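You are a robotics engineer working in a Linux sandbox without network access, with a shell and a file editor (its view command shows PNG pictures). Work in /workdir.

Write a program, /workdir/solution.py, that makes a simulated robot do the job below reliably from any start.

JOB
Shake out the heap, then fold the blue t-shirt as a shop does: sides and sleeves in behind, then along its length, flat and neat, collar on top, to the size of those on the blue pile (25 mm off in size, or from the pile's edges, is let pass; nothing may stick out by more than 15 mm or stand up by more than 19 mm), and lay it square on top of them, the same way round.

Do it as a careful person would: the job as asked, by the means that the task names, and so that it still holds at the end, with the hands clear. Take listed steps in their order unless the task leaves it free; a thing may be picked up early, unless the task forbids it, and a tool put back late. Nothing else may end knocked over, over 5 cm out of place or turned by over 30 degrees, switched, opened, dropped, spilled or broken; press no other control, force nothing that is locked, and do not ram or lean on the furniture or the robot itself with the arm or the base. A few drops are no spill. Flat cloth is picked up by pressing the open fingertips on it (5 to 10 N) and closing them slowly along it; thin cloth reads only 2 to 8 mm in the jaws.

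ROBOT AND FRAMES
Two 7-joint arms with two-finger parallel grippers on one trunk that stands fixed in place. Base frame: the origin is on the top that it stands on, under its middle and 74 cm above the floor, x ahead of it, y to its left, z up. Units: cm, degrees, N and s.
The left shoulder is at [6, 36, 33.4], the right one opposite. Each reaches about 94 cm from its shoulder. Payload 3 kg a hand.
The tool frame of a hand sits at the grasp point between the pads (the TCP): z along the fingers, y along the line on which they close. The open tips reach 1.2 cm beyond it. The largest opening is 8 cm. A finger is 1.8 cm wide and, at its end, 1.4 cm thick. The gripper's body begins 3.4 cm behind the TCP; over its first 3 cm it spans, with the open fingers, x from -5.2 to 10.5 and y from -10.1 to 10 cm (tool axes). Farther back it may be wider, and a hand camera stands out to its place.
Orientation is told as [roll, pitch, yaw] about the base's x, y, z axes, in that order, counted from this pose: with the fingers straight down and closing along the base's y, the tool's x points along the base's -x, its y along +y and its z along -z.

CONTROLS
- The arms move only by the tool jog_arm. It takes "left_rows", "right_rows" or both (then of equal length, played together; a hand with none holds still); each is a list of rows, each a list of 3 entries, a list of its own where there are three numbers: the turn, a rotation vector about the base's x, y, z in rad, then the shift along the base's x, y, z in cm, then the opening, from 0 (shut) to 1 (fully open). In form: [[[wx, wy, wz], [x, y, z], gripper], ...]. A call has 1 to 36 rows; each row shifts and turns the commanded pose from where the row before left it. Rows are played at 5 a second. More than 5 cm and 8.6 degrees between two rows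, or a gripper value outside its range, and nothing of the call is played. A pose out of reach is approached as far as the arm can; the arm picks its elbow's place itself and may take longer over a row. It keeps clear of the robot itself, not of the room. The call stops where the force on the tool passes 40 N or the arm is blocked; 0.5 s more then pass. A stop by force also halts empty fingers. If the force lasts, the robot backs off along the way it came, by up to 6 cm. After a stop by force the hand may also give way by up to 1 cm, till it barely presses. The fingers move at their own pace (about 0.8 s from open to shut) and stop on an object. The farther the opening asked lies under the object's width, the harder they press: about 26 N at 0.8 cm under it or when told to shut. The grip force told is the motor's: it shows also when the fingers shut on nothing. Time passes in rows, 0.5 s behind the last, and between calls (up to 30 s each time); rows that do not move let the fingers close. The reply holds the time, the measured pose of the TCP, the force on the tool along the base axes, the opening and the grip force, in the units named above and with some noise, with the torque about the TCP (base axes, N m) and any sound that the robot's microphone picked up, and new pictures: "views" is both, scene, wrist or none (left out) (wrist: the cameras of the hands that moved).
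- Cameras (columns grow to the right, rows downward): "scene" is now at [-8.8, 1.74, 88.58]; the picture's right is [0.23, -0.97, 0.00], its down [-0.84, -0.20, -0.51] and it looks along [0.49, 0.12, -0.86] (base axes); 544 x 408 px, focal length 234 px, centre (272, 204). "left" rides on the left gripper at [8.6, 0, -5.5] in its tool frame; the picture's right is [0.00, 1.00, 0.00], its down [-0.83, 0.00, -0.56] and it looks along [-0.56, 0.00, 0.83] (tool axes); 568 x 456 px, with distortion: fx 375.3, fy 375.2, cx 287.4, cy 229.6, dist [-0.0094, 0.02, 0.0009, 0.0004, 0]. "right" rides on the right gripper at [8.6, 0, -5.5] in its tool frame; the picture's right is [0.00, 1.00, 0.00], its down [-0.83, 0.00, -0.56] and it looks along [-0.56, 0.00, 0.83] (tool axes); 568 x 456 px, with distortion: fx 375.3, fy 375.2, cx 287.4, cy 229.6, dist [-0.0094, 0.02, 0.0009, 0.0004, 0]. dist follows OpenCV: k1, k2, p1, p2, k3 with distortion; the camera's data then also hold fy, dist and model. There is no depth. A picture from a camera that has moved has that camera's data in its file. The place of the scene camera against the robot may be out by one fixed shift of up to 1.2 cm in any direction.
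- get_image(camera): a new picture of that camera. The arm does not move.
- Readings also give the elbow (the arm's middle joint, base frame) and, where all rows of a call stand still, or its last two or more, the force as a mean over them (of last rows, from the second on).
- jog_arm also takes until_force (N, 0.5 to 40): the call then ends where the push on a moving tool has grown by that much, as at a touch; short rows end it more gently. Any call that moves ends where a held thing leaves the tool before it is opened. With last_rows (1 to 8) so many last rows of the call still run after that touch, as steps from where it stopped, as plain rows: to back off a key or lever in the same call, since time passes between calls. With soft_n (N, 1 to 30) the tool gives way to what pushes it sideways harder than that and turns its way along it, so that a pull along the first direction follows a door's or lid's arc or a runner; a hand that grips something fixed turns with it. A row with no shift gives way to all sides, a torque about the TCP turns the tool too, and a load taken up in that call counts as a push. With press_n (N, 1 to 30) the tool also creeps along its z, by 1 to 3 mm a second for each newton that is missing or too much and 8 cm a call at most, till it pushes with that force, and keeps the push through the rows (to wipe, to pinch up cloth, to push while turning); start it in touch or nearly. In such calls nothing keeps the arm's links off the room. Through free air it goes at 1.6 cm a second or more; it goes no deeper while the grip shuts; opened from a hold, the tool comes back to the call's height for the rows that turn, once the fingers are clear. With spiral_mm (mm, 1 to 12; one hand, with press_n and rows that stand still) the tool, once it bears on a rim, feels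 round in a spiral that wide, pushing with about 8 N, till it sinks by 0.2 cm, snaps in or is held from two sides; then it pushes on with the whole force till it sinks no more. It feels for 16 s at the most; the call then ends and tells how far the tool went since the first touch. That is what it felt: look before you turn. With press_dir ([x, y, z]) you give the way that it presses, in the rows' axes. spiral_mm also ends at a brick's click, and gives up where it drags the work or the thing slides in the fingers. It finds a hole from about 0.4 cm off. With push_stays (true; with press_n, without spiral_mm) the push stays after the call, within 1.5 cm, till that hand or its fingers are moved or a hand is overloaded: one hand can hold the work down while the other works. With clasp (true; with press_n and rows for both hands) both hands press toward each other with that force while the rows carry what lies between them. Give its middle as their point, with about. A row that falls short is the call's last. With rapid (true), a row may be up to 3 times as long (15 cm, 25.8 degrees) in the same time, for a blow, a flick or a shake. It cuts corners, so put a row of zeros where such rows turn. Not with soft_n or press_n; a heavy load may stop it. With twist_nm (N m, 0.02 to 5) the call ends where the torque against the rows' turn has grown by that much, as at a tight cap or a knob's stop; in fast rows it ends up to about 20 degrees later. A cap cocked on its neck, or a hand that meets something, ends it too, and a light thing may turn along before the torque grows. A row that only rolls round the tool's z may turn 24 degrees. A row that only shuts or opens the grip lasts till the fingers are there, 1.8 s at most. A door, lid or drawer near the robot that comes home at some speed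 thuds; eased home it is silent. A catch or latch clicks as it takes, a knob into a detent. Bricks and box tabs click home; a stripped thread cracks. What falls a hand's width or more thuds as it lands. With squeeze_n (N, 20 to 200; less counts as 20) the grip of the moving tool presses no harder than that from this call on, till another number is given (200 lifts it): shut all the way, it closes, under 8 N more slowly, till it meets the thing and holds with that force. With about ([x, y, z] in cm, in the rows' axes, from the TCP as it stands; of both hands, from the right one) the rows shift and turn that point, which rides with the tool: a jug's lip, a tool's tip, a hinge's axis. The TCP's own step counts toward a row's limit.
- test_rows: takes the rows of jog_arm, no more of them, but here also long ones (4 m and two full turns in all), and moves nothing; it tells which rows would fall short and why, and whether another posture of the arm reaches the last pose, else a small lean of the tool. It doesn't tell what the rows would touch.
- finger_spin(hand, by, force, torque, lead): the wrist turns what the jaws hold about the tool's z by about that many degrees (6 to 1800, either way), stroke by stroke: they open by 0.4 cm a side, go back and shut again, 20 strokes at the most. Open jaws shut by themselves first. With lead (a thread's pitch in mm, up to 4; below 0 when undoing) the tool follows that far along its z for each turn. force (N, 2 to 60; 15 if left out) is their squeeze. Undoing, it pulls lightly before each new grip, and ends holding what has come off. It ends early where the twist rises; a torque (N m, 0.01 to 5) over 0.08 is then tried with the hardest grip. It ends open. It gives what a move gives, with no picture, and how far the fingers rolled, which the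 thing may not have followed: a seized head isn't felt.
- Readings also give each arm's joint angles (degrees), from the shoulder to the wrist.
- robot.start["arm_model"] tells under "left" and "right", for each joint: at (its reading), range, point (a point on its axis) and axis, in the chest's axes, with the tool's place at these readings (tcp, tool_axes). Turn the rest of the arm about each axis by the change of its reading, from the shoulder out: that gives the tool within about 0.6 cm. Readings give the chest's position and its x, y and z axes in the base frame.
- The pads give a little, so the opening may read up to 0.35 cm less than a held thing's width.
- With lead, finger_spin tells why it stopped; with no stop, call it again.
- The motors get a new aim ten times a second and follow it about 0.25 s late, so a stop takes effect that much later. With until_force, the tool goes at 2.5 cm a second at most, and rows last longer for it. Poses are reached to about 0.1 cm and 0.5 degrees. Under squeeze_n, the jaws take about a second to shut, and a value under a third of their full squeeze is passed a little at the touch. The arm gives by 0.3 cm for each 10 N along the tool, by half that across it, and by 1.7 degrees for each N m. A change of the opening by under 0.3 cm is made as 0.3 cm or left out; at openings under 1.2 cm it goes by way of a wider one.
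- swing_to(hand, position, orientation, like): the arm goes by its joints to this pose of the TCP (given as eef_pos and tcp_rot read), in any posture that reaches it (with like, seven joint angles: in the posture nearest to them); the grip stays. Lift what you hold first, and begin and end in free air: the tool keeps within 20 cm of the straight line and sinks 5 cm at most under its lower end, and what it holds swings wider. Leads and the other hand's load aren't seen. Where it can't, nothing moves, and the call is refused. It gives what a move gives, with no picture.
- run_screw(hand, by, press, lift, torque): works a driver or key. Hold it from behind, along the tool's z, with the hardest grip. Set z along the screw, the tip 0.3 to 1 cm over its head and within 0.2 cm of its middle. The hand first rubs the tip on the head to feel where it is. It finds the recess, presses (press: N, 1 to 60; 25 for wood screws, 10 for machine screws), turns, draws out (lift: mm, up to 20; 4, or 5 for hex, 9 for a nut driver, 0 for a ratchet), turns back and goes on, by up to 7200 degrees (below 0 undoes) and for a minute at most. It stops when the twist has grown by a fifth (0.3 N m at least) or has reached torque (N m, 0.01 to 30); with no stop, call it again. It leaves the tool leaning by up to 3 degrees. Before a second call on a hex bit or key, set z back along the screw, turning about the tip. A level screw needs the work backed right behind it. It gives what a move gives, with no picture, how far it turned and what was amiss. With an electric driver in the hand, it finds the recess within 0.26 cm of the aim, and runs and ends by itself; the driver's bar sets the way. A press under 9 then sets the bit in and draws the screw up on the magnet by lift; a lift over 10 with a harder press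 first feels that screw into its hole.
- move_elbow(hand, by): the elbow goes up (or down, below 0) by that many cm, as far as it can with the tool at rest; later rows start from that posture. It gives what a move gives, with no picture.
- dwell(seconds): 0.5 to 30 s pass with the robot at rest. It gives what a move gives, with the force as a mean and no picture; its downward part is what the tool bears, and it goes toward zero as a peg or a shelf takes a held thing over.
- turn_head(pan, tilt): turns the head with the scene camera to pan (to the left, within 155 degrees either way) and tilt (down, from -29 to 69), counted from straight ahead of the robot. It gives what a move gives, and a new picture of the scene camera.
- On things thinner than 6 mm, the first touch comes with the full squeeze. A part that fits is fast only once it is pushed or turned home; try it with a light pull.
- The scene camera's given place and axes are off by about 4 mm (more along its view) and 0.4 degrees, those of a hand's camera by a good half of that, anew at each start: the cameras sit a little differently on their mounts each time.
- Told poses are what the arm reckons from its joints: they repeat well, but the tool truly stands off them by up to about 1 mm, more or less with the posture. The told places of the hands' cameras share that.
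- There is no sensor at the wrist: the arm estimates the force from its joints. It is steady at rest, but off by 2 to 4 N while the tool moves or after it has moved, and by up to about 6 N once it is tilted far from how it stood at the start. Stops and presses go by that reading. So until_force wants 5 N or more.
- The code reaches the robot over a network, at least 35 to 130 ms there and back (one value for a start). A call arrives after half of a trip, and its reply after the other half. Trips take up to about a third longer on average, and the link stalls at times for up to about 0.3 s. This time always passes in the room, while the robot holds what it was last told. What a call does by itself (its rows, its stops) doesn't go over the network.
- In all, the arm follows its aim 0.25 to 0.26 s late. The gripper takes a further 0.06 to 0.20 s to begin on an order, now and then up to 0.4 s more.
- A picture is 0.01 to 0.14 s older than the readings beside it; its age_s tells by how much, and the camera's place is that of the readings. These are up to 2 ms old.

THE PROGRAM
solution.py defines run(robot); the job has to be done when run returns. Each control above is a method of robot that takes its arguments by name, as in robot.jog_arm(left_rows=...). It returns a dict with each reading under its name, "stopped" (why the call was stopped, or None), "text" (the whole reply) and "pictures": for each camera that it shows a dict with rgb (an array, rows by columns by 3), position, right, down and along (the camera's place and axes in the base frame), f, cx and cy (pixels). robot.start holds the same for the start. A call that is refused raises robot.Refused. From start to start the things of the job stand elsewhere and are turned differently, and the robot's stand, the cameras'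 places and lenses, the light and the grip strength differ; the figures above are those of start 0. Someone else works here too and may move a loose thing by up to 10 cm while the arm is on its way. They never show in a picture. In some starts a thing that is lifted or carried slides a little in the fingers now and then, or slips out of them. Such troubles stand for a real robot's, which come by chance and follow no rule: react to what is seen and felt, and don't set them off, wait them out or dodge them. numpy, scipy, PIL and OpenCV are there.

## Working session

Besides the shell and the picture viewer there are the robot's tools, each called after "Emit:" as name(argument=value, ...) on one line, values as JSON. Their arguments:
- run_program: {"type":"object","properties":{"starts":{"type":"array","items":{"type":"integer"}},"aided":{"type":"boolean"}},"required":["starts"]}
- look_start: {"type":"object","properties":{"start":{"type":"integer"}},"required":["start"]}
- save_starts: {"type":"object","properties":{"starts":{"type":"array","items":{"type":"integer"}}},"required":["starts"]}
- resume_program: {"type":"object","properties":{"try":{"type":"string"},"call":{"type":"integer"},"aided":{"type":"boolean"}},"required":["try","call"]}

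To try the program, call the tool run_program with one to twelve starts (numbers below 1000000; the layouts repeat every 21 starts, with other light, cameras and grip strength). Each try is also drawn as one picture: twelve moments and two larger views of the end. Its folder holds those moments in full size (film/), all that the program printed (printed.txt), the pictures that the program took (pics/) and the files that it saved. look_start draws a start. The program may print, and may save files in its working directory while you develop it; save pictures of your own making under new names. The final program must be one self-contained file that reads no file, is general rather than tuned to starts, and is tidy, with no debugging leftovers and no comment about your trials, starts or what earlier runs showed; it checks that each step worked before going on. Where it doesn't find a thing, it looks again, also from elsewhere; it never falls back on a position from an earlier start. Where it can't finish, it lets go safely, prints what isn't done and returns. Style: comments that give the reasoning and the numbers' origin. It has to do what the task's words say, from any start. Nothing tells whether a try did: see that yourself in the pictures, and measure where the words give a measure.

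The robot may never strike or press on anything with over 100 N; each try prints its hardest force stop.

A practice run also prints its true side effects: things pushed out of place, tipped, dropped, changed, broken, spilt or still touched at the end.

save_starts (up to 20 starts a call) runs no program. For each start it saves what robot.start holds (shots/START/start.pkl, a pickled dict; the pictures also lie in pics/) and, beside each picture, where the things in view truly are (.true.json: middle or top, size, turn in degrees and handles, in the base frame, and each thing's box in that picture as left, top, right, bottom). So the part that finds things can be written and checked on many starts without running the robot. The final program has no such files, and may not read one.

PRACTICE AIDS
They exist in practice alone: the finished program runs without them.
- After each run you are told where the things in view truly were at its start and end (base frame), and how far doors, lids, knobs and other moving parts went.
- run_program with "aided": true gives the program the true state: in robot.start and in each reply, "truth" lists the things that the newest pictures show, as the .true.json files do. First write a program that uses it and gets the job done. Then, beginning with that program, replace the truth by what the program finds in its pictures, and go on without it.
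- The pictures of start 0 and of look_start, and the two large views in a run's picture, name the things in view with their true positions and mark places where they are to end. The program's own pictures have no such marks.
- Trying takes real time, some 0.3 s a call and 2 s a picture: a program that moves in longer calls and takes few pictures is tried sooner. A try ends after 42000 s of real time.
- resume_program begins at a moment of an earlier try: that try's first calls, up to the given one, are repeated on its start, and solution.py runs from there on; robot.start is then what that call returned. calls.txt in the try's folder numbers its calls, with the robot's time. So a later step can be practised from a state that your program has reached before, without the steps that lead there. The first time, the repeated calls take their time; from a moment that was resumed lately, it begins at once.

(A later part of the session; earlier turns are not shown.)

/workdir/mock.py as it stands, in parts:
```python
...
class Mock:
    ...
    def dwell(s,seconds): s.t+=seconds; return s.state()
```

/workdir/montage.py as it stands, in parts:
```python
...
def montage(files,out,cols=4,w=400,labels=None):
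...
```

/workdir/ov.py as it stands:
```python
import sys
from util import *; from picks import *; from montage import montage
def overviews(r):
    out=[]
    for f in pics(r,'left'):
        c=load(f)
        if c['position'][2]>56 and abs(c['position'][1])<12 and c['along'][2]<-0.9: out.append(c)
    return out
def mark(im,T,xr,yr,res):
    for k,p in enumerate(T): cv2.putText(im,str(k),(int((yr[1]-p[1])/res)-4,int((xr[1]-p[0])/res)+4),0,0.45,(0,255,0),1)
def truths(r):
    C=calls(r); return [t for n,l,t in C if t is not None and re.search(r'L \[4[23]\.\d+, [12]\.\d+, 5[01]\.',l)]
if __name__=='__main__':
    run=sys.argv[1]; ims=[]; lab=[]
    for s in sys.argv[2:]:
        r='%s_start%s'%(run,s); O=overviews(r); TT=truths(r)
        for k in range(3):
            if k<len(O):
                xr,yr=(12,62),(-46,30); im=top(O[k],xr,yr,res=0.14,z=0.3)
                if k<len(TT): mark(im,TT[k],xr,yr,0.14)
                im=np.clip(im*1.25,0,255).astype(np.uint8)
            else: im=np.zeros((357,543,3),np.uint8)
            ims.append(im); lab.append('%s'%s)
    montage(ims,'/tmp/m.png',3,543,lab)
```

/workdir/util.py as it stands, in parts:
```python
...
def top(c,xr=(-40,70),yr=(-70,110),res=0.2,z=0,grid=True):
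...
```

```bash
cd /workdir && ./lg 010_start8 230 | grep -v '^   q ' | cut -c1-230
```

```text
variant 0 0 1.0 1
1 turn_head t=1.1 real=1 L [58.47,13.1,35.33] [0,0,0] 8.0 F [0.0,0.1,-0.1] R [56.15,-30.33,34.91] [0,0,0] 8.0 F [-0.1,-0.1,0.1] 
2 jog_arm t=3.1 real=2 L [48.04,12.06,42.09] [0,34,0] 8.0 F [-0.9,1.1,3.4] R [46.98,-33.0,35.97] [0,0,45] 8.0 F [0.4,0.0,-1.2] 
first [29.75 18.  ] 54
3 jog_arm t=5.8 real=2 L [46.94,37.98,39.89] [0,0,-90] 8.0 F [1.9,1.1,3.4] R [40.1,-12.16,28.01] [0,0,53] 8.0 F [-1.4,-1.1,0.9] 
4 jog_arm t=7.2 real=1 L [46.92,37.99,39.89] [0,0,-90] 8.0 F [1.0,1.4,2.8] R [31.47,16.72,20.0] [0,1,54] 8.0 F [-0.8,-0.6,0.0] 
5 jog_arm t=8.3 real=9 L [46.93,37.94,39.88] [0,0,-90] 8.0 F [0.6,1.1,3.2] R [31.5,16.63,7.1] [0,0,54] 8.0 F [-0.2,0.5,0.6] 
6 jog_arm t=9.3 real=32 L [46.93,37.95,39.89] [0,0,-90] 8.0 F [0.8,0.9,3.3] R [31.67,16.79,1.78] [0,-1,54] 8.0 F [-1.7,-1.1,7.9] 
7 jog_arm t=15.0 real=140 L [46.93,37.94,39.89] [0,0,-90] 8.0 F [0.7,0.9,3.2] R [31.75,16.9,1.79] [0,-1,54] 0.8 F [0.9,-1.0,7.5] 
8 jog_arm t=17.6 real=53 L [46.99,33.02,36.0] [0,0,-90] 8.0 F [1.4,2.4,2.0] R [45.85,9.81,79.72] [-18,-64,102] 0.76 F [-1.3,-4.8,-1.8] 
9 jog_arm t=20.2 real=44 L [47.0,33.04,36.03] [0,0,-90] 8.0 F [1.6,1.8,2.1] R [45.91,9.79,79.61] [-18,-64,102] 0.76 F [-1.5,-4.6,-2.7] 
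   truth [[51.5,10.3,9.2],[41.8,6.1,31.4],[45.5,10.5,80.5],[41.2,6.7,14.9]] [49.0,16.5,48.6] 0.06 82.4
10 jog_arm t=23.5 real=69 L [45.96,17.93,30.05] [0,10,-90] 8.0 F [1.0,2.3,3.1] R [45.96,-38.03,39.9] [10,-10,89] 0.76 F [-0.3,-0.5,-0.2] 
   truth [[46.5,1.4,0.2],[47.1,-26.5,0.5],[45.6,-36.9,39.9],[45.2,-13.3,0.1]] [40.3,-31.1,9.2] 0.18 41.7
tail [47.75  1.5 ] -98
11 jog_arm t=25.0 real=29 L [47.46,-0.63,7.04] [0,0,-98] 8.0 F [0.8,2.0,2.8] R [45.92,-37.96,39.94] [10,-10,89] 0.76 F [-0.9,-1.8,0.1] 
12 jog_arm t=26.0 real=16 L [47.44,-0.7,1.26] [0,0,-98] 8.0 F [0.5,0.3,3.3] R [45.93,-37.96,39.94] [10,-10,89] 0.76 F [-0.3,-1.9,0.6] 
13 jog_arm t=28.2 real=34 L [47.39,-0.73,1.25] [0,0,-98] 0.4 F [0.6,0.0,3.5] R [45.93,-37.95,39.94] [10,-10,89] 0.76 F [-0.1,-1.7,0.5] 
   truth [[47.5,0.2,0.2],[47.1,-26.5,0.5],[45.6,-36.8,40.0],[45.2,-13.3,0.1]] [40.5,-31.1,9.2] 0.17 41.8
  held {'left': (0,1.4),'right': (2,1.2)} t 28.2
14 jog_arm t=30.9 real=44 L [46.1,28.98,54.01] [-16,-20,-88] 0.4 F [1.7,0.7,1.6] R [46.08,-32.96,54.0] [16,-20,88] 0.73 F [-1.1,-2.7,-0.9] 
   posture right 13 -> 17.01 of 17  [ 12 -17 -15 106  16 107 -89] [ -38  -19   25  105   25  111 -100]
15 swing_to t=34.0 real=45 L [46.1,28.97,54.01] [-16,-20,-88] 0.4 F [1.7,0.7,1.8] R [46.12,-32.97,54.0] [15,-20,88] 0.73 F [-3.2,-1.4,1.0] 
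16 jog_arm t=37.0 real=46 L [46.12,33.4,53.99] [-16,-20,-88] 0.4 F [1.2,-3.1,2.1] R [46.02,-37.35,54.01] [16,-20,88] 0.76 F [-1.6,0.6,0.3] stopped in row 11 (left hand): the force on the tool changed by as much as was asked; the c
diagonal span 70.8
17 jog_arm t=37.8 real=13 L [45.94,31.84,54.01] [-16,-20,-88] 0.4 F [0.7,-2.4,1.1] R [46.0,-35.88,53.91] [16,-20,88] 0.76 F [-0.4,-2.1,0.5] 
18 jog_arm t=40.2 real=40 L [45.97,31.86,54.02] [-16,-20,-87] 0.4 F [2.1,-0.9,2.3] R [46.0,-35.91,53.98] [16,-20,88] 0.76 F [-0.3,-1.0,-0.7] 
   truth [[45.6,32.4,52.8],[44.3,1.5,25.0],[45.7,-34.8,54.2],[46.1,7.9,8.0]] [41.1,-25.4,23.6] 0.13 56.1
  held {'left': (0,1.4),'right': (2,1.2)} t 40.2
   posture right 16 -> 18.20 of 18  [ -38  -17   23  104   23  112 -103] [ -6 -16  -3 104  17 109 -96]
19 swing_to t=42.0 real=25 L [45.98,31.86,53.99] [-16,-20,-87] 0.4 F [2.1,-1.3,2.3] R [46.02,-35.88,53.95] [16,-20,88] 0.76 F [-0.3,-1.3,0.9] 
20 jog_arm t=46.5 real=108 L [52.99,30.88,9.06] [0,-10,-90] 0.4 F [2.3,0.7,1.1] R [52.99,-34.86,3.53] [0,-10,90] 0.73 F [-1.8,0.2,0.0] 
   truth [[52.9,31.6,7.9],[30.6,0.9,1.1],[52.7,-33.7,3.5],[20.2,6.7,0.1]] [28.6,-27.4,0.2] 0.55 11.0
21 jog_arm t=49.4 real=51 L [52.99,30.94,9.08] [0,-10,-90] 0.4 F [2.6,-0.7,1.2] R [36.01,-0.13,32.02] [17,18,83] 7.98 F [0.5,-1.2,0.5] 
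   truth [[52.9,31.6,7.9],[30.6,0.9,1.1],[50.3,-33.3,3.6],[20.2,6.7,0.1]] [28.6,-27.4,0.2] 0.55 11.1
apex [18.25  9.5 ] [20.2  6.7  0.1]
22 jog_arm t=50.9 real=26 L [52.99,30.89,9.07] [0,-10,-90] 0.4 F [2.3,-0.7,1.4] R [19.87,8.16,7.03] [0,0,50] 7.98 F [0.0,-0.4,-0.2] 
23 jog_arm t=52.0 real=18 L [53.0,30.91,9.07] [0,-10,-90] 0.4 F [2.2,-0.2,1.4] R [19.99,8.11,1.47] [0,0,50] 7.96 F [-0.5,0.1,2.8] 
24 jog_arm t=57.6 real=123 L [53.0,30.9,9.07] [0,-10,-90] 0.4 F [2.2,-0.1,1.4] R [20.04,8.08,1.44] [0,0,50] 0.65 F [0.2,-1.0,6.1] 
   truth [[52.9,31.6,7.9],[28.6,2.6,1.1],[50.3,-32.1,3.5],[19.3,7.3,0.5]] [27.3,-25.5,0.2] 0.54 11.1
  held {'left': (0,1.4),'right': (3,1.4)} t 57.6
25 jog_arm t=61.0 real=87 L [47.93,18.98,59.97] [-10,-20,-88] 0.4 F [2.4,-0.1,1.8] R [47.91,-26.95,69.74] [6,-21,90] 0.63 F [-1.2,-0.8,-1.5] 
26 jog_arm t=63.9 real=52 L [47.97,23.14,59.93] [-10,-20,-88] 0.4 F [1.4,-4.0,2.3] R [47.95,-31.03,69.68] [6,-21,90] 0.63 F [-1.8,2.1,-1.3] stopped in row 11 (right hand): the force on the tool changed by as much as was asked; the
side span 54.2
27 jog_arm t=64.7 real=15 L [47.94,21.93,60.07] [-10,-20,-88] 0.4 F [2.1,-1.7,1.6] R [47.99,-29.93,69.98] [6,-21,90] 0.63 F [-1.5,-0.5,-1.1] 
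28 jog_arm t=67.5 real=49 L [47.98,21.93,60.02] [-11,-20,-88] 0.4 F [2.0,-0.3,3.2] R [47.97,-29.91,70.09] [6,-21,90] 0.63 F [-1.4,-0.5,-1.5] 
   truth [[47.7,22.4,58.8],[51.9,21.5,19.7],[50.5,-19.3,4.4],[47.7,-30.8,68.9]] [45.8,-33.1,34.7] 0.1 72.1
  held {'left': (0,1.3),'right': (3,1.5)} t 67.5
print 0.016
   posture right 5 -> 24.20 of 24  [ 18  -7 -19  71  21 121 -82] [  1  -7  -4  71  23 121 -83]
29 swing_to t=69.0 real=18 L [48.0,21.9,60.02] [-11,-20,-88] 0.4 F [1.8,0.0,3.2] R [47.92,-29.87,70.03] [6,-21,90] 0.63 F [-1.5,-0.2,-1.0] 
30 jog_arm t=74.4 real=112 L [52.04,21.81,2.95] [-25,0,-90] 0.4 F [1.7,-2.1,3.8] R [62.02,-29.82,3.03] [25,0,90] 0.63 F [-1.3,1.0,1.8] 
   truth [[51.6,22.7,2.2],[31.3,20.5,0.1],[20.4,-18.6,0.1],[61.6,-31.1,2.4]] [29.2,-31.7,1.4] 0.6 5.9
31 jog_arm t=76.5 real=32 L [56.03,21.89,15.03] [-25,0,-90] 3.99 F [-1.0,0.7,2.6] R [66.06,-29.83,15.11] [25,0,90] 4.01 F [-0.9,-0.8,0.7] 
32 jog_arm t=79.7 real=16 L [43.07,1.99,50.92] [-9,28,-5] 7.98 F [-0.3,0.2,3.1] R [50.05,-38.03,25.99] [10,0,90] 8.0 F [-0.8,0.0,0.9] 
   truth [[60.7,19.3,-0.5],[32.0,20.3,0.2],[20.4,-18.6,0.1],[60.7,-29.6,-4.6]] [29.1,-31.6,1.1] 0.61 5.9
seam [-0.   58.36] rms 0.12
line [ 49.91350601 -36.00089249] [49.82866635 19.75088058] length 55.8
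33 jog_arm t=81.6 real=1 L [49.81,18.13,22.13] [0,0,-90] 7.98 F [1.4,1.0,2.0] R [49.9,-34.39,22.02] [0,0,90] 8.0 F [-0.1,-0.7,0.7] 
34 jog_arm t=82.7 real=1 L [49.85,18.09,6.99] [0,0,-90] 7.98 F [0.1,1.6,2.2] R [49.92,-34.46,6.98] [0,0,90] 8.0 F [-1.1,0.8,0.7] 
35 jog_arm t=83.7 real=8 L [49.89,18.15,1.59] [0,0,-90] 7.98 F [-0.4,2.8,9.0] R [50.01,-34.4,1.55] [0,0,90] 8.0 F [-1.9,-0.2,5.9] 
36 jog_arm t=86.6 real=55 L [49.94,18.1,1.6] [0,0,-90] 0.55 F [0.2,3.2,9.9] R [49.97,-34.44,1.56] [0,0,90] 0.44 F [-1.2,0.0,5.1] 
   truth [[56.7,20.8,1.4],[33.1,20.8,0.2],[20.4,-18.6,0.1],[59.9,-31.1,-0.5]] [32.6,-34.7,0.7] 0.61 5.8
line pinch 1.0 0.55 0.44
37 jog_arm t=89.7 real=64 L [52.84,19.64,51.68] [0,0,-90] 0.55 F [0.2,0.3,2.4] R [52.95,-33.5,51.82] [0,0,90] 0.44 F [-0.4,-0.7,-0.1] 
   truth [[54.8,22.6,43.2],[49.0,27.6,19.8],[49.1,-22.2,0.2],[57.3,-28.6,41.6]] [54.8,-36.4,31.8] 0.14 53.6
38 jog_arm t=92.1 real=57 L [25.01,19.51,24.02] [-40,0,-90] 0.55 F [1.1,1.9,3.1] R [24.98,-33.47,23.91] [40,0,90] 0.44 F [1.3,-1.0,2.2] 
   truth [[27.3,22.3,16.1],[29.5,23.5,0.2],[48.4,-22.2,0.1],[29.2,-29.9,13.8]] [28.3,-37.9,5.4] 0.44 25.4
39 jog_arm t=95.4 real=77 L [51.0,19.47,2.87] [-31,0,-90] 0.55 F [0.6,0.5,1.9] R [50.98,-33.51,2.86] [30,0,90] 0.44 F [0.1,-1.2,1.0] 
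   truth [[43.8,22.8,0.2],[35.5,23.3,0.2],[51.7,-22.4,0.1],[41.7,-31.1,0.5]] [33.6,-38.6,1.3] 0.39 4.7
40 jog_arm t=98.4 real=43 L [57.02,19.53,14.82] [-30,0,-90] 2.46 F [2.0,1.1,-0.1] R [57.05,-33.56,14.86] [30,0,90] 2.44 F [-0.3,-0.8,1.5] 
41 jog_arm t=100.8 real=3 L [42.95,2.03,50.96] [-9,27,-5] 8.0 F [0.4,-0.9,3.2] R [50.02,-37.97,25.98] [10,0,90] 8.0 F [-0.1,0.1,0.3] 
   truth [[43.6,22.7,0.2],[35.5,23.3,0.2],[51.7,-22.4,0.1],[41.6,-31.1,0.5]] [33.5,-38.5,1.4] 0.39 4.7
strip y -40.2 25.0 x at [(31.5,56.75),(30.75,57.75),(31.0,51.5),(31.0,49.75),(32.25,51.25)]
42 jog_arm t=103.0 real=1 L [35.2,2.07,26.03] [0,3,0] 8.0 F [-0.7,-0.3,2.5] R [49.65,-28.01,24.04] [6,-8,140] 8.0 F [-0.1,0.2,0.8] 
43 jog_arm t=104.4 real=1 L [35.19,2.08,26.03] [0,3,0] 8.0 F [-0.4,-0.6,2.6] R [49.65,-9.88,18.02] [0,-15,180] 8.0 F [-1.1,-0.2,1.6] 
44 jog_arm t=106.5 real=1 L [32.07,-6.09,7.07] [0,-5,0] 8.0 F [1.4,0.2,2.5] R [49.65,-5.92,7.02] [0,-15,180] 8.0 F [-0.5,-1.2,0.3] 
45 jog_arm t=107.7 real=16 L [32.06,-5.9,1.78] [0,-5,0] 7.98 F [-0.4,1.8,8.1] R [49.63,-5.96,1.63] [0,-15,180] 8.0 F [0.1,-0.2,2.8] 
46 jog_arm t=113.3 real=148 L [32.12,-5.95,1.74] [0,-5,0] 0.73 F [1.1,1.4,9.6] R [49.59,-5.95,1.63] [0,-15,180] 0.67 F [-0.3,0.0,4.3] 
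   truth [[42.6,19.7,0.2],[35.0,20.1,0.2],[52.0,-20.2,0.1],[40.8,-28.3,0.5]] [32.4,-35.5,1.4] 0.36 5.3
middle pinch 0.73 0.67 w 17.5
47 jog_arm t=115.6 real=65 L [33.86,-5.9,33.2] [0,-4,0] 0.71 F [2.2,0.6,0.5] R [51.65,-5.91,36.91] [0,-20,-180] 0.65 F [-2.2,-1.4,-0.8] 
   truth [[46.3,-1.5,8.3],[52.2,-3.9,3.9],[57.5,-4.6,17.0],[44.1,-8.0,8.3]] [40.5,-6.1,2.1] 0.09 37.5
48 jog_arm t=118.7 real=58 L [42.84,2.81,37.93] [-27,-12,-87] 0.71 F [3.8,1.0,2.1] R [42.96,-14.79,37.98] [26,-12,87] 0.63 F [-0.2,-1.3,1.4] 
   truth [[43.6,-5.2,9.5],[42.3,-10.1,5.1],[43.5,-18.7,17.9],[40.6,-2.6,10.9]] [40.9,2.4,6.5] 0.08 39.6
49 jog_arm t=119.7 real=16 L [39.99,8.76,38.03] [-25,-12,-87] 0.71 F [2.6,-1.2,2.0] R [40.0,-8.71,37.97] [26,-12,87] 0.63 F [-0.6,-2.5,0.2] 
   truth [[39.3,0.8,9.6],[38.1,-4.3,5.2],[39.5,-10.7,17.7],[36.3,3.5,11.0]] [36.5,8.5,6.7] 0.08 39.6
50 jog_arm t=124.3 real=74 L [53.02,8.77,2.95] [-30,0,-90] 0.71 F [0.0,-0.6,3.5] R [53.02,-8.85,3.04] [30,0,90] 0.63 F [-0.4,-0.7,2.1] 
   truth [[28.1,0.3,0.7],[25.3,-3.3,0.1],[36.0,-13.0,0.1],[25.8,3.3,2.6]] [23.0,8.3,0.2] 0.24 5.2
51 jog_arm t=127.2 real=24 L [59.02,8.75,14.91] [-30,0,-90] 2.42 F [0.2,0.7,3.1] R [59.02,-8.74,15.05] [30,0,90] 2.44 F [0.1,-2.1,1.1] 
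52 jog_arm t=129.7 real=3 L [42.92,2.13,50.99] [-9,27,-5] 7.98 F [1.8,1.7,2.6] R [49.94,-38.06,26.02] [10,0,90] 7.96 F [-0.8,0.3,-0.5] 
   truth [[28.2,0.3,0.7],[25.4,-3.3,0.1],[36.3,-13.0,0.1],[26.0,3.2,2.7]] [23.1,8.4,0.2] 0.24 5.1
```

View /workdir/start0/pics/000_scene.png

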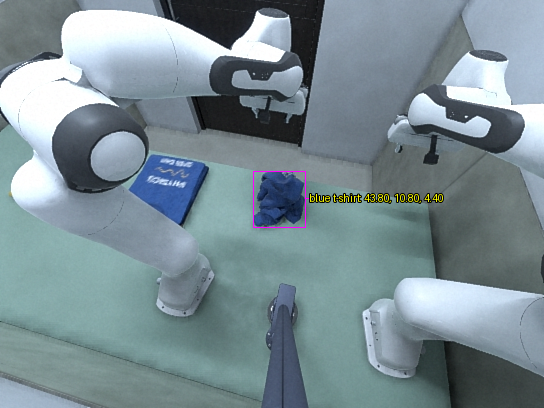

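```bash
cd /workdir && python3 ov.py 010 2 4 7 10 && cat picks.py && cat kin.py mock.py | head -120
```

```text
import re,glob,json,sys
import numpy as np
def calls(run):
    """list of (n, line, truth or None)"""
    out=[]
    for l in open('runs/%s/log.txt'%run):
        m=re.match(r'(\d+) (\w+) t=',l)
        if m: out.append([int(m.group(1)),l,None])
        elif l.startswith('   truth') and out:
            a=re.findall(r'-?\d+\.\d+',l); out[-1][2]=np.array(a[:15],float).reshape(5,3)
    return out
def pics(run,cam): return sorted(glob.glob('runs/%s/pics/*_%s.png'%(run,cam)))
import numpy as np, pickle
from scipy.spatial.transform import Rotation as Rot
R0=np.diag([-1.,1.,-1.])
def rpy(r,p,y): return Rot.from_euler('xyz',[r,p,y],degrees=True).as_matrix()@R0
def to_rpy(R): return Rot.from_matrix(R@R0.T).as_euler('xyz',degrees=True)
S=pickle.load(open('/workdir/shots/0/start.pkl','rb'))
def rod(a,t):
    K=np.array([[0,-a[2],a[1]],[a[2],0,-a[0]],[-a[1],a[0],0]]); return np.eye(3)+np.sin(t)*K+(1-np.cos(t))*K@K
class Arm:
    def __init__(s,h):
        m=S['arm_model'][h]; s.h=h
        s.at=np.array(m['at']); s.rng=np.array(m['range']); s.pt=np.array(m['point'])+[0,0,33.4]
        s.ax=np.array(m['axis']); s.ax/=np.linalg.norm(s.ax,axis=1)[:,None]
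        s.tcp=np.array(m['tcp'])+[0,0,33.4]; s.R=np.array(m['tool_axes']).T
    def fk(s,q):
        R=np.eye(3); t=np.zeros(3); P=[];A=[]
        for i in range(7):
            p=R@s.pt[i]+t; a=R@s.ax[i]; P.append(p);A.append(a)
            Q=rod(a,np.radians(q[i]-s.at[i])); R=Q@R; t=Q@(t-p)+p
        return R@s.tcp+t,R@s.R,np.array(P),np.array(A)
    def ik(s,q,p,R,it=30,null=0.0):
        q=np.array(q,float)
        for _ in range(it):
            x,Q,P,A=s.fk(q)
            e=np.r_[(p-x)/100,Rot.from_matrix(R@Q.T).as_rotvec()*0.3]
            if np.linalg.norm(e)<1e-4 and not null: break
            J=np.vstack([np.cross(A,(x-P)/100).T,A.T*0.3])
            Ji=J.T@np.linalg.inv(J@J.T+1e-4*np.eye(6))
            d=Ji@e
            if null: d+=(np.eye(7)-Ji@J)@(np.radians(np.array([0,0,0,120,0,60,0])-q))*null
            d*=min(1,0.2/np.abs(d).max())
            q=np.clip(q+np.degrees(d),s.rng[:,0],s.rng[:,1])
        x,Q,P,A=s.fk(q)
        return q,np.linalg.norm(p-x),np.degrees(Rot.from_matrix(R@Q.T).magnitude()),P
    def go(s,q,p,R,null=0.0):
        x,Q,_,_=s.fk(q); p=np.array(p,float); w=Rot.from_matrix(R@Q.T).as_rotvec()
        n=int(max(np.linalg.norm(p-x)/4,np.linalg.norm(w)/0.12))+1
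        for k in range(1,n+1):
            q,e,er,P=s.ik(q,x+(p-x)*k/n,Rot.from_rotvec(w*k/n).as_matrix()@Q,it=8 if k<n else 40,null=null)
        return q,e,er,P
ARM={h:Arm(h) for h in('left','right')}
if __name__=='__main__':
    np.set_printoptions(precision=1,suppress=True,linewidth=200)
    a=ARM['left']; print(a.fk([12.9, -39.5, 14.7, 116.1, -21.1, 49.2, 35.0])[0])
    for null in (0,0.05):
        q=a.at
        for p,o in [([45,55,45],(0,34,0)),([48,12,40],(0,34,0)),([45,10,20],(0,0,0)),([45,10,4.6],(0,0,0)),([45,10,40],(0,0,0)),([45,15,75],(0,-60,0))]:
            q,e,er,P=a.go(q,p,rpy(*o),null); print(q,round(e,2),P[3])
        b=ARM['right']; q=b.at
        for p,o in [([48,0,45],(0,34,0)),([45,-30,45],(0,0,0)),([37.86,-32.37,44.91],(8.8,-23.9,30.3))]:
            q,e,er,P=b.go(q,p,rpy(*o),null); print(q,round(e,2),P[3])
"""Kinematic dry run: checks a program's moves for reach, elbow place and row limits."""
import numpy as np, pickle, copy
from kin import *
class Refused(Exception): pass
def segdist(a,b,c,d):
    t=np.linspace(0,1,9)[:,None]; return np.linalg.norm((a+(b-a)*t)[:,None]-(c+(d-c)*t)[None],axis=2).min()
class Mock:
    Refused=Refused
    def __init__(s,st=None,quiet=False):
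        s.start=st or pickle.load(open('/workdir/shots/0/start.pkl','rb')); s.t=0; s.quiet=quiet
        s.q={h:np.array(s.start[h+'_joint angles'],float) for h in ARM}
        s.g={h:s.start[h+'_opening']/8 for h in ARM}
    def state(s):
        r=dict(s.start); r['time']=s.t; r['stopped']=None; r['text']=''
        for h,a in ARM.items():
            p,R,P,_=a.fk(s.q[h]); r[h+'_eef_pos']=np.round(p,1).tolist(); r[h+'_tcp_rot']=np.round(to_rpy(R),1).tolist(); r[h+'_opening']=max(0.4,s.g[h]*8); r[h+'_joint angles']=s.q[h].tolist(); r[h+'_elbow']=P[3].tolist()
        return r
    def gap(s):
        S={}
        for h,a in ARM.items():
            p,R,P,_=a.fk(s.q[h]); z=R[:,2]; y=R[:,1]; x=R[:,0]
            S[h]=[(P[3],P[4],6),(P[4],P[6],6.5),(P[6],p-z*10,5),(p-z*7-y*7.5,p-z*7+y*7.5,3.2),(p-z*7,p-z*6+x*8.6,2.5),(p-z*3,p,1.5),(P[1],P[3],7),(P[0]*[1,1,0],P[0],8.5)]
        return min(segdist(a,b,c,d)-r-t for a,b,r in S['left'] for c,d,t in S['right'])
    def jog_arm(s,left_rows=None,right_rows=None,rapid=False,**k):
        R_={h:r for h,r in(('left',left_rows),('right',right_rows)) if r is not None}
        cur={h:ARM[h].fk(s.q[h])[:2] for h in R_}; worst={h:0 for h in R_}; E={h:[] for h in R_}; Q={h:[] for h in R_}; gap=99
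        n=len(left_rows or right_rows); assert 1<=n<=36 and all(len(r)==n for r in R_.values())
        for i in range(n):
            for h,rows in R_.items():
                w,d,g=rows[i]; p,R=cur[h]
                assert np.linalg.norm(d)<=5*(3 if rapid else 1) and np.degrees(np.linalg.norm(w))<=8.6*(3 if rapid else 1) and 0<=g<=1
                p=p+d; R=Rot.from_rotvec(w).as_matrix()@R; s.g[h]=g; cur[h]=(p,R)
                s.q[h],e,er,P=ARM[h].ik(s.q[h],p,R); worst[h]=max(worst[h],e,er/3); E[h]+=[P[3],P[4]]; Q[h].append(s.q[h])
            gap=min(gap,s.gap())
        for h in R_:
            e=np.array(E[h]); q=np.array(Q[h])
            flags=('SHORT %.1f '%worst[h] if worst[h]>0.3 else '')+('WALL ' if e[:,0].min()<-12 or e[::2,1].min()<-40.5 or e[:,1].min()<-46 else '')+('GAP %.1f '%gap if gap<3 else '')+('Q6 ' if q[:,5].min()<-10 else '')
            if flags or not s.quiet: print('   t=%.0f'%s.t,h,np.round(cur[h][0]),'q',np.round(s.q[h]).astype(int),'min x %.0f min y %.0f q4 %.0f'%(e[:,0].min(),e[:,1].min(),q[:,3].max()),flags)
        s.t+=0.2*n+0.6
        return s.state()
    def swing_to(s,hand,position,orientation,like=None):
        if not s.quiet: print('   swing',hand,np.round(np.array(like)).astype(int))
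        s.q[hand]=ARM[hand].ik(like,np.array(position),rpy(*orientation))[0]; s.t+=1.5; return s.state()
    def move_elbow(s,hand,by): s.t+=1; return s.state()
    def test_rows(s,**k): return {'text':''}
    def get_image(s,camera): return s.state()
    def turn_head(s,**k): s.t+=1.3; return s.state()
    def dwell(s,seconds): s.t+=seconds; return s.state()
```

View /tmp/m.png

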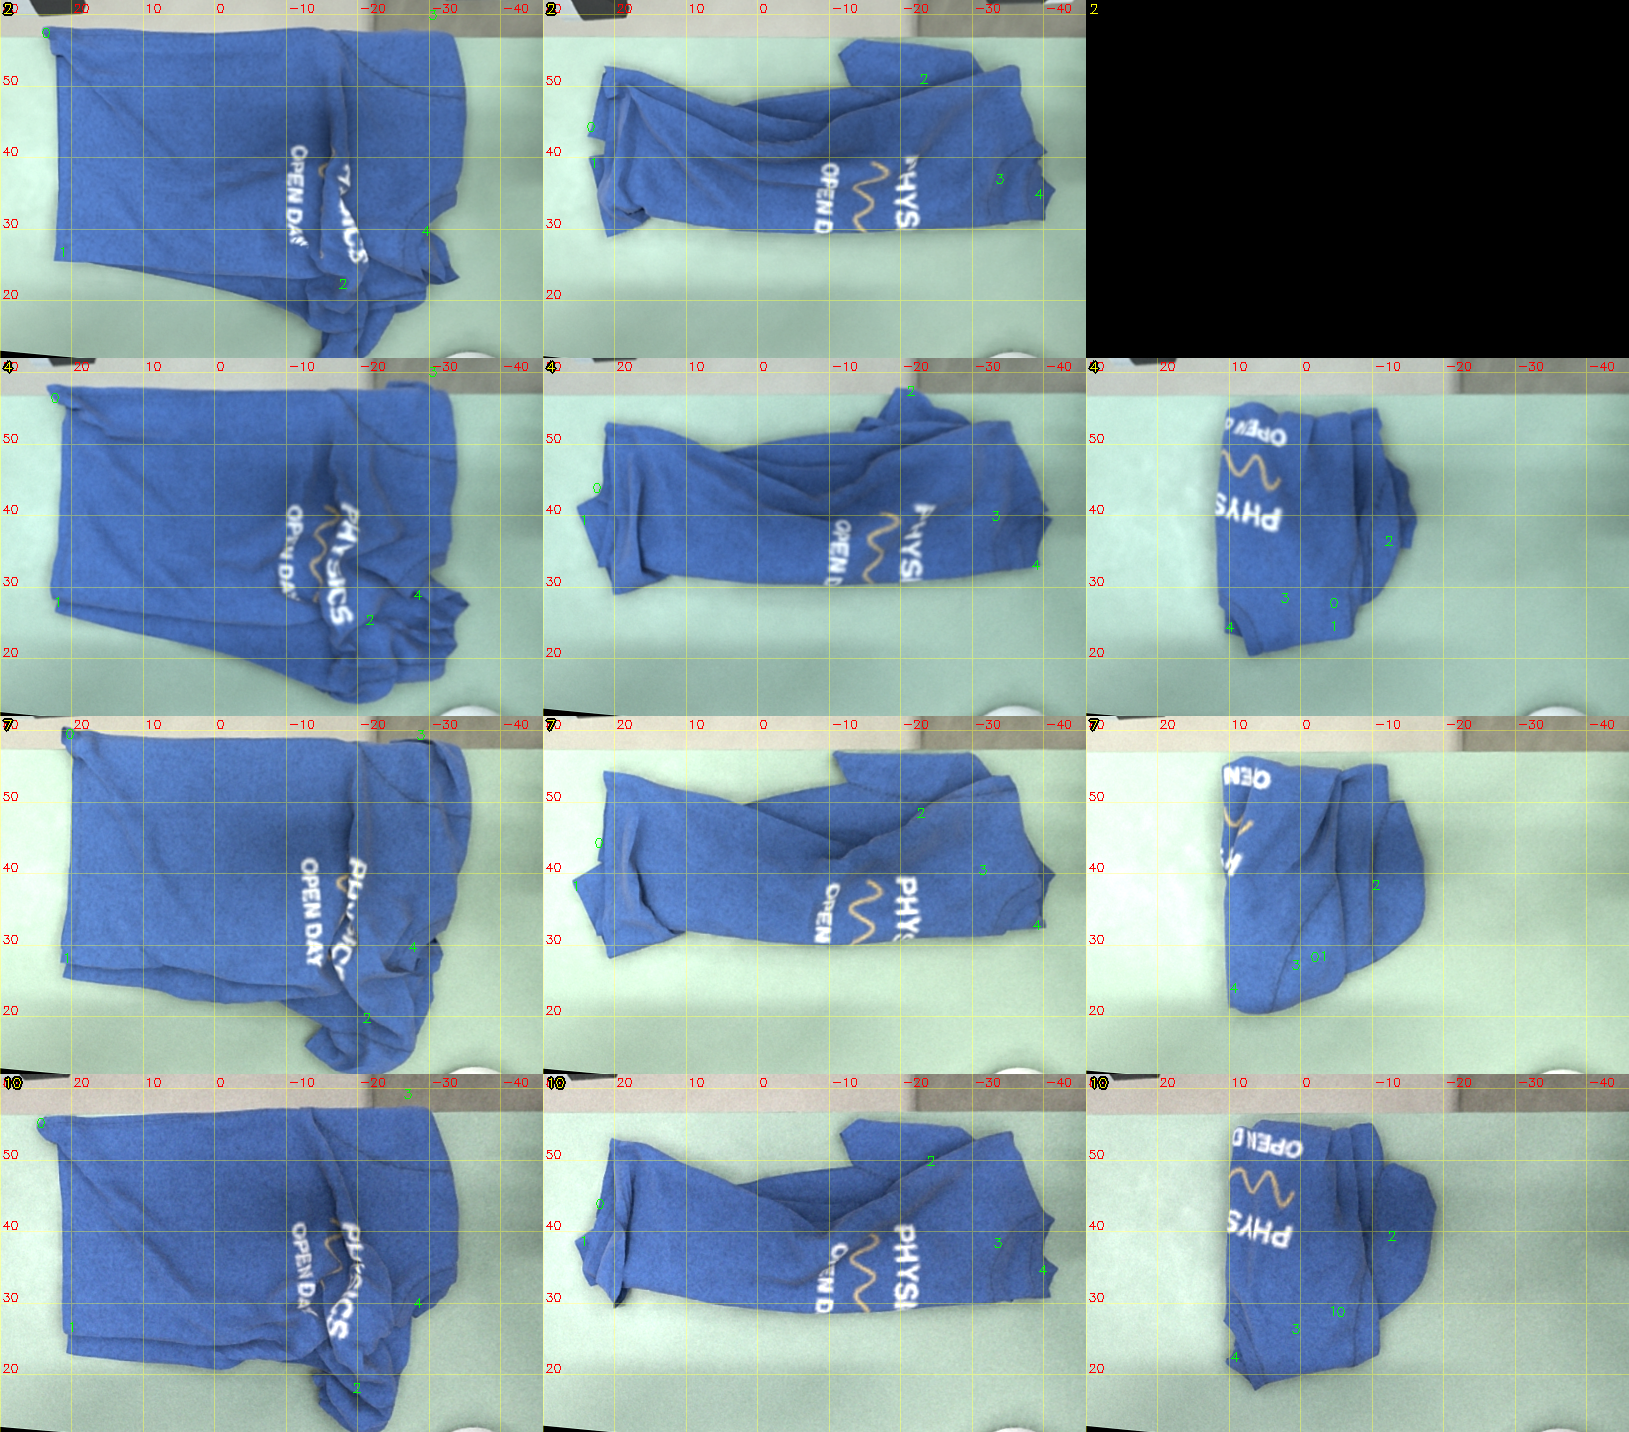

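```bash
cd /workdir && cat runs/010_start8/calls.txt | cut -c1-150 | head -70; cat runs/010_start8/printed.txt | tail -20; cat > solution.py <<'EOF'
import time
def run(robot):
    print('wall',time.time(),robot.start['time'],robot.start['right_eef_pos'],list(robot.start['pictures']), 'arm_model' in robot.start)
    r=robot.dwell(seconds=1)
    print('wall',time.time(),r['time'])
EOF
```

```text
1 1.1 s turn_head
2 3.1 s jog_arm
3 5.8 s jog_arm
4 7.2 s jog_arm
5 8.3 s jog_arm
6 9.3 s jog_arm
7 15.0 s jog_arm
8 17.6 s jog_arm
9 20.2 s jog_arm
10 23.5 s jog_arm
11 25.0 s jog_arm
12 26.0 s jog_arm
13 28.2 s jog_arm
14 30.9 s jog_arm
15 34.0 s swing_to
16 37.0 s jog_arm
17 37.8 s jog_arm
18 40.2 s jog_arm
19 42.0 s swing_to
20 46.5 s jog_arm
21 49.4 s jog_arm
22 50.9 s jog_arm
23 52.0 s jog_arm
24 57.6 s jog_arm
25 61.0 s jog_arm
26 63.9 s jog_arm
27 64.7 s jog_arm
28 67.5 s jog_arm
29 69.0 s swing_to
30 74.4 s jog_arm
31 76.5 s jog_arm
32 79.7 s jog_arm
33 81.6 s jog_arm
34 82.7 s jog_arm
35 83.7 s jog_arm
36 86.6 s jog_arm
37 89.7 s jog_arm
38 92.1 s jog_arm
39 95.4 s jog_arm
40 98.4 s jog_arm
41 100.8 s jog_arm
42 103.0 s jog_arm
43 104.4 s jog_arm
44 106.5 s jog_arm
45 107.7 s jog_arm
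46 113.3 s jog_arm
47 115.6 s jog_arm
48 118.7 s jog_arm
49 119.7 s jog_arm
50 124.3 s jog_arm
51 127.2 s jog_arm
52 129.7 s jog_arm
variant 0 0 1.0 1
first [29.75 18.  ] 54
tail [47.75  1.5 ] -98
  held {'left': (0, 1.4), 'right': (2, 1.2)} t 28.2
diagonal span 70.8
  held {'left': (0, 1.4), 'right': (2, 1.2)} t 40.2
apex [18.25  9.5 ] [20.2  6.7  0.1]
  held {'left': (0, 1.4), 'right': (3, 1.4)} t 57.6
side span 54.2
  held {'left': (0, 1.3), 'right': (3, 1.5)} t 67.5
print 0.016
seam [-0.   58.36] rms 0.12
line [ 49.91350601 -36.00089249] [49.82866635 19.75088058] length 55.8
line pinch 1.0 0.55 0.44
strip y -40.2 25.0 x at [(31.5, 56.75), (30.75, 57.75), (31.0, 51.5), (31.0, 49.75), (32.25, 51.25)]
middle pinch 0.73 0.67 w 17.5
```

Emit:
resume_program(try="010_start2", call=7, aided=true)

```text
start 2: the program ran to its end; ended at 17 s after 1 calls; force stops 0; side effects: open day tee is still touched; picture: runs/011_start2/film.png
truly, at the start (base frame, cm): blue t-shirt middle [43.8, 10.8, 4.4], its own corners (two of the hem, then the upper outer ends) [[42.9, 20.2, 0.4], [45.6, 9.8, 0.2], [31.2, 18.9, 1.2], [49.7, 17.7, 0.1]], the middle of its top edge [40.6, -0.1, 0.5], 12% lying open
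truly, at the end (base frame, cm): blue t-shirt middle [42.9, 11.3, 3.8], its own corners (two of the hem, then the upper outer ends) [[43.0, 20.4, 0.4], [45.5, 9.7, 0.2], [31.0, 18.4, 1.6], [49.8, 17.8, 0.1]], the middle of its top edge [39.6, 0.0, 0.4], 12% lying open; folded blue t-shirt middle [34.0, 56.5, 1.7], turned 91.0 degrees; folded blue t-shirt middle [34.3, 57.1, 3.7], turned 93.0 degrees
wall 1798788902.5389912 15.3 [31.27, 16.22, 1.89] [] True
wall 1798788923.0084198 16.9
```

Emit:
resume_program(try="010_start4", call=7, aided=true)

```text
start 4: the program ran to its end; ended at 15 s after 1 calls; force stops 0; side effects: open day tee is still touched; picture: runs/012_start4/film.png
truly, at the start (base frame, cm): blue t-shirt middle [43.8, 10.8, 4.4], its own corners (two of the hem, then the upper outer ends) [[42.9, 20.2, 0.4], [45.6, 9.8, 0.2], [31.2, 18.9, 1.2], [49.7, 17.7, 0.1]], the middle of its top edge [40.6, -0.1, 0.5], 12% lying open
truly, at the end (base frame, cm): blue t-shirt middle [42.9, 11.2, 3.8], its own corners (two of the hem, then the upper outer ends) [[42.9, 20.4, 0.4], [45.5, 9.7, 0.2], [31.7, 18.2, 1.8], [49.8, 17.8, 0.1]], the middle of its top edge [39.6, 0.1, 0.4], 12% lying open; folded blue t-shirt middle [32.5, 56.8, 1.7], turned 82.0 degrees; folded blue t-shirt middle [33.0, 56.6, 3.7], turned 84.0 degrees
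wall 1798789055.3988464 13.2 [31.56, 16.06, 1.81] [] True
wall 1798789078.932007 14.9
```

```bash
cd /workdir; ls runs | tail -4
```

```text
010_start8
010_start9
011_start2
012_start4
```

```bash
cd /workdir && cat > /tmp/z.py <<'EOF'
import sys; sys.path.insert(0,'/workdir')
from ov import *
ims=[];lab=[]
for s in (0,3,4,7,10,2,5,8,11):
    O=overviews('010_start%d'%s)
    if len(O)<2: continue
    im=top(O[1],(24,58),(4,30),res=0.08,z=0.5,grid=False); ims.append(np.clip(im*1.5,0,255).astype(np.uint8)); lab.append('%d op%.2f pr%d st%d'%(s,(0.45,0.7,1.0)[s%3],s%2,s//6%2))
montage(ims,'/tmp/m.png',5,325,lab)
EOF
python3 /tmp/z.py; grep -h "line pinch" runs/010_start{0,3,4,7,10,2,5,8,11}/printed.txt
```

```text
line pinch 0.45 0.23 0.26
line pinch 0.45 0.3 0.26
line pinch 0.7 0.4 0.32
line pinch 0.7 0.33 0.38
line pinch 0.7 0.4 0.34
line pinch 1.0 0.48 0.65
line pinch 1.0 0.5 0.47
line pinch 1.0 0.55 0.44
line pinch 1.0 0.41 0.46
```

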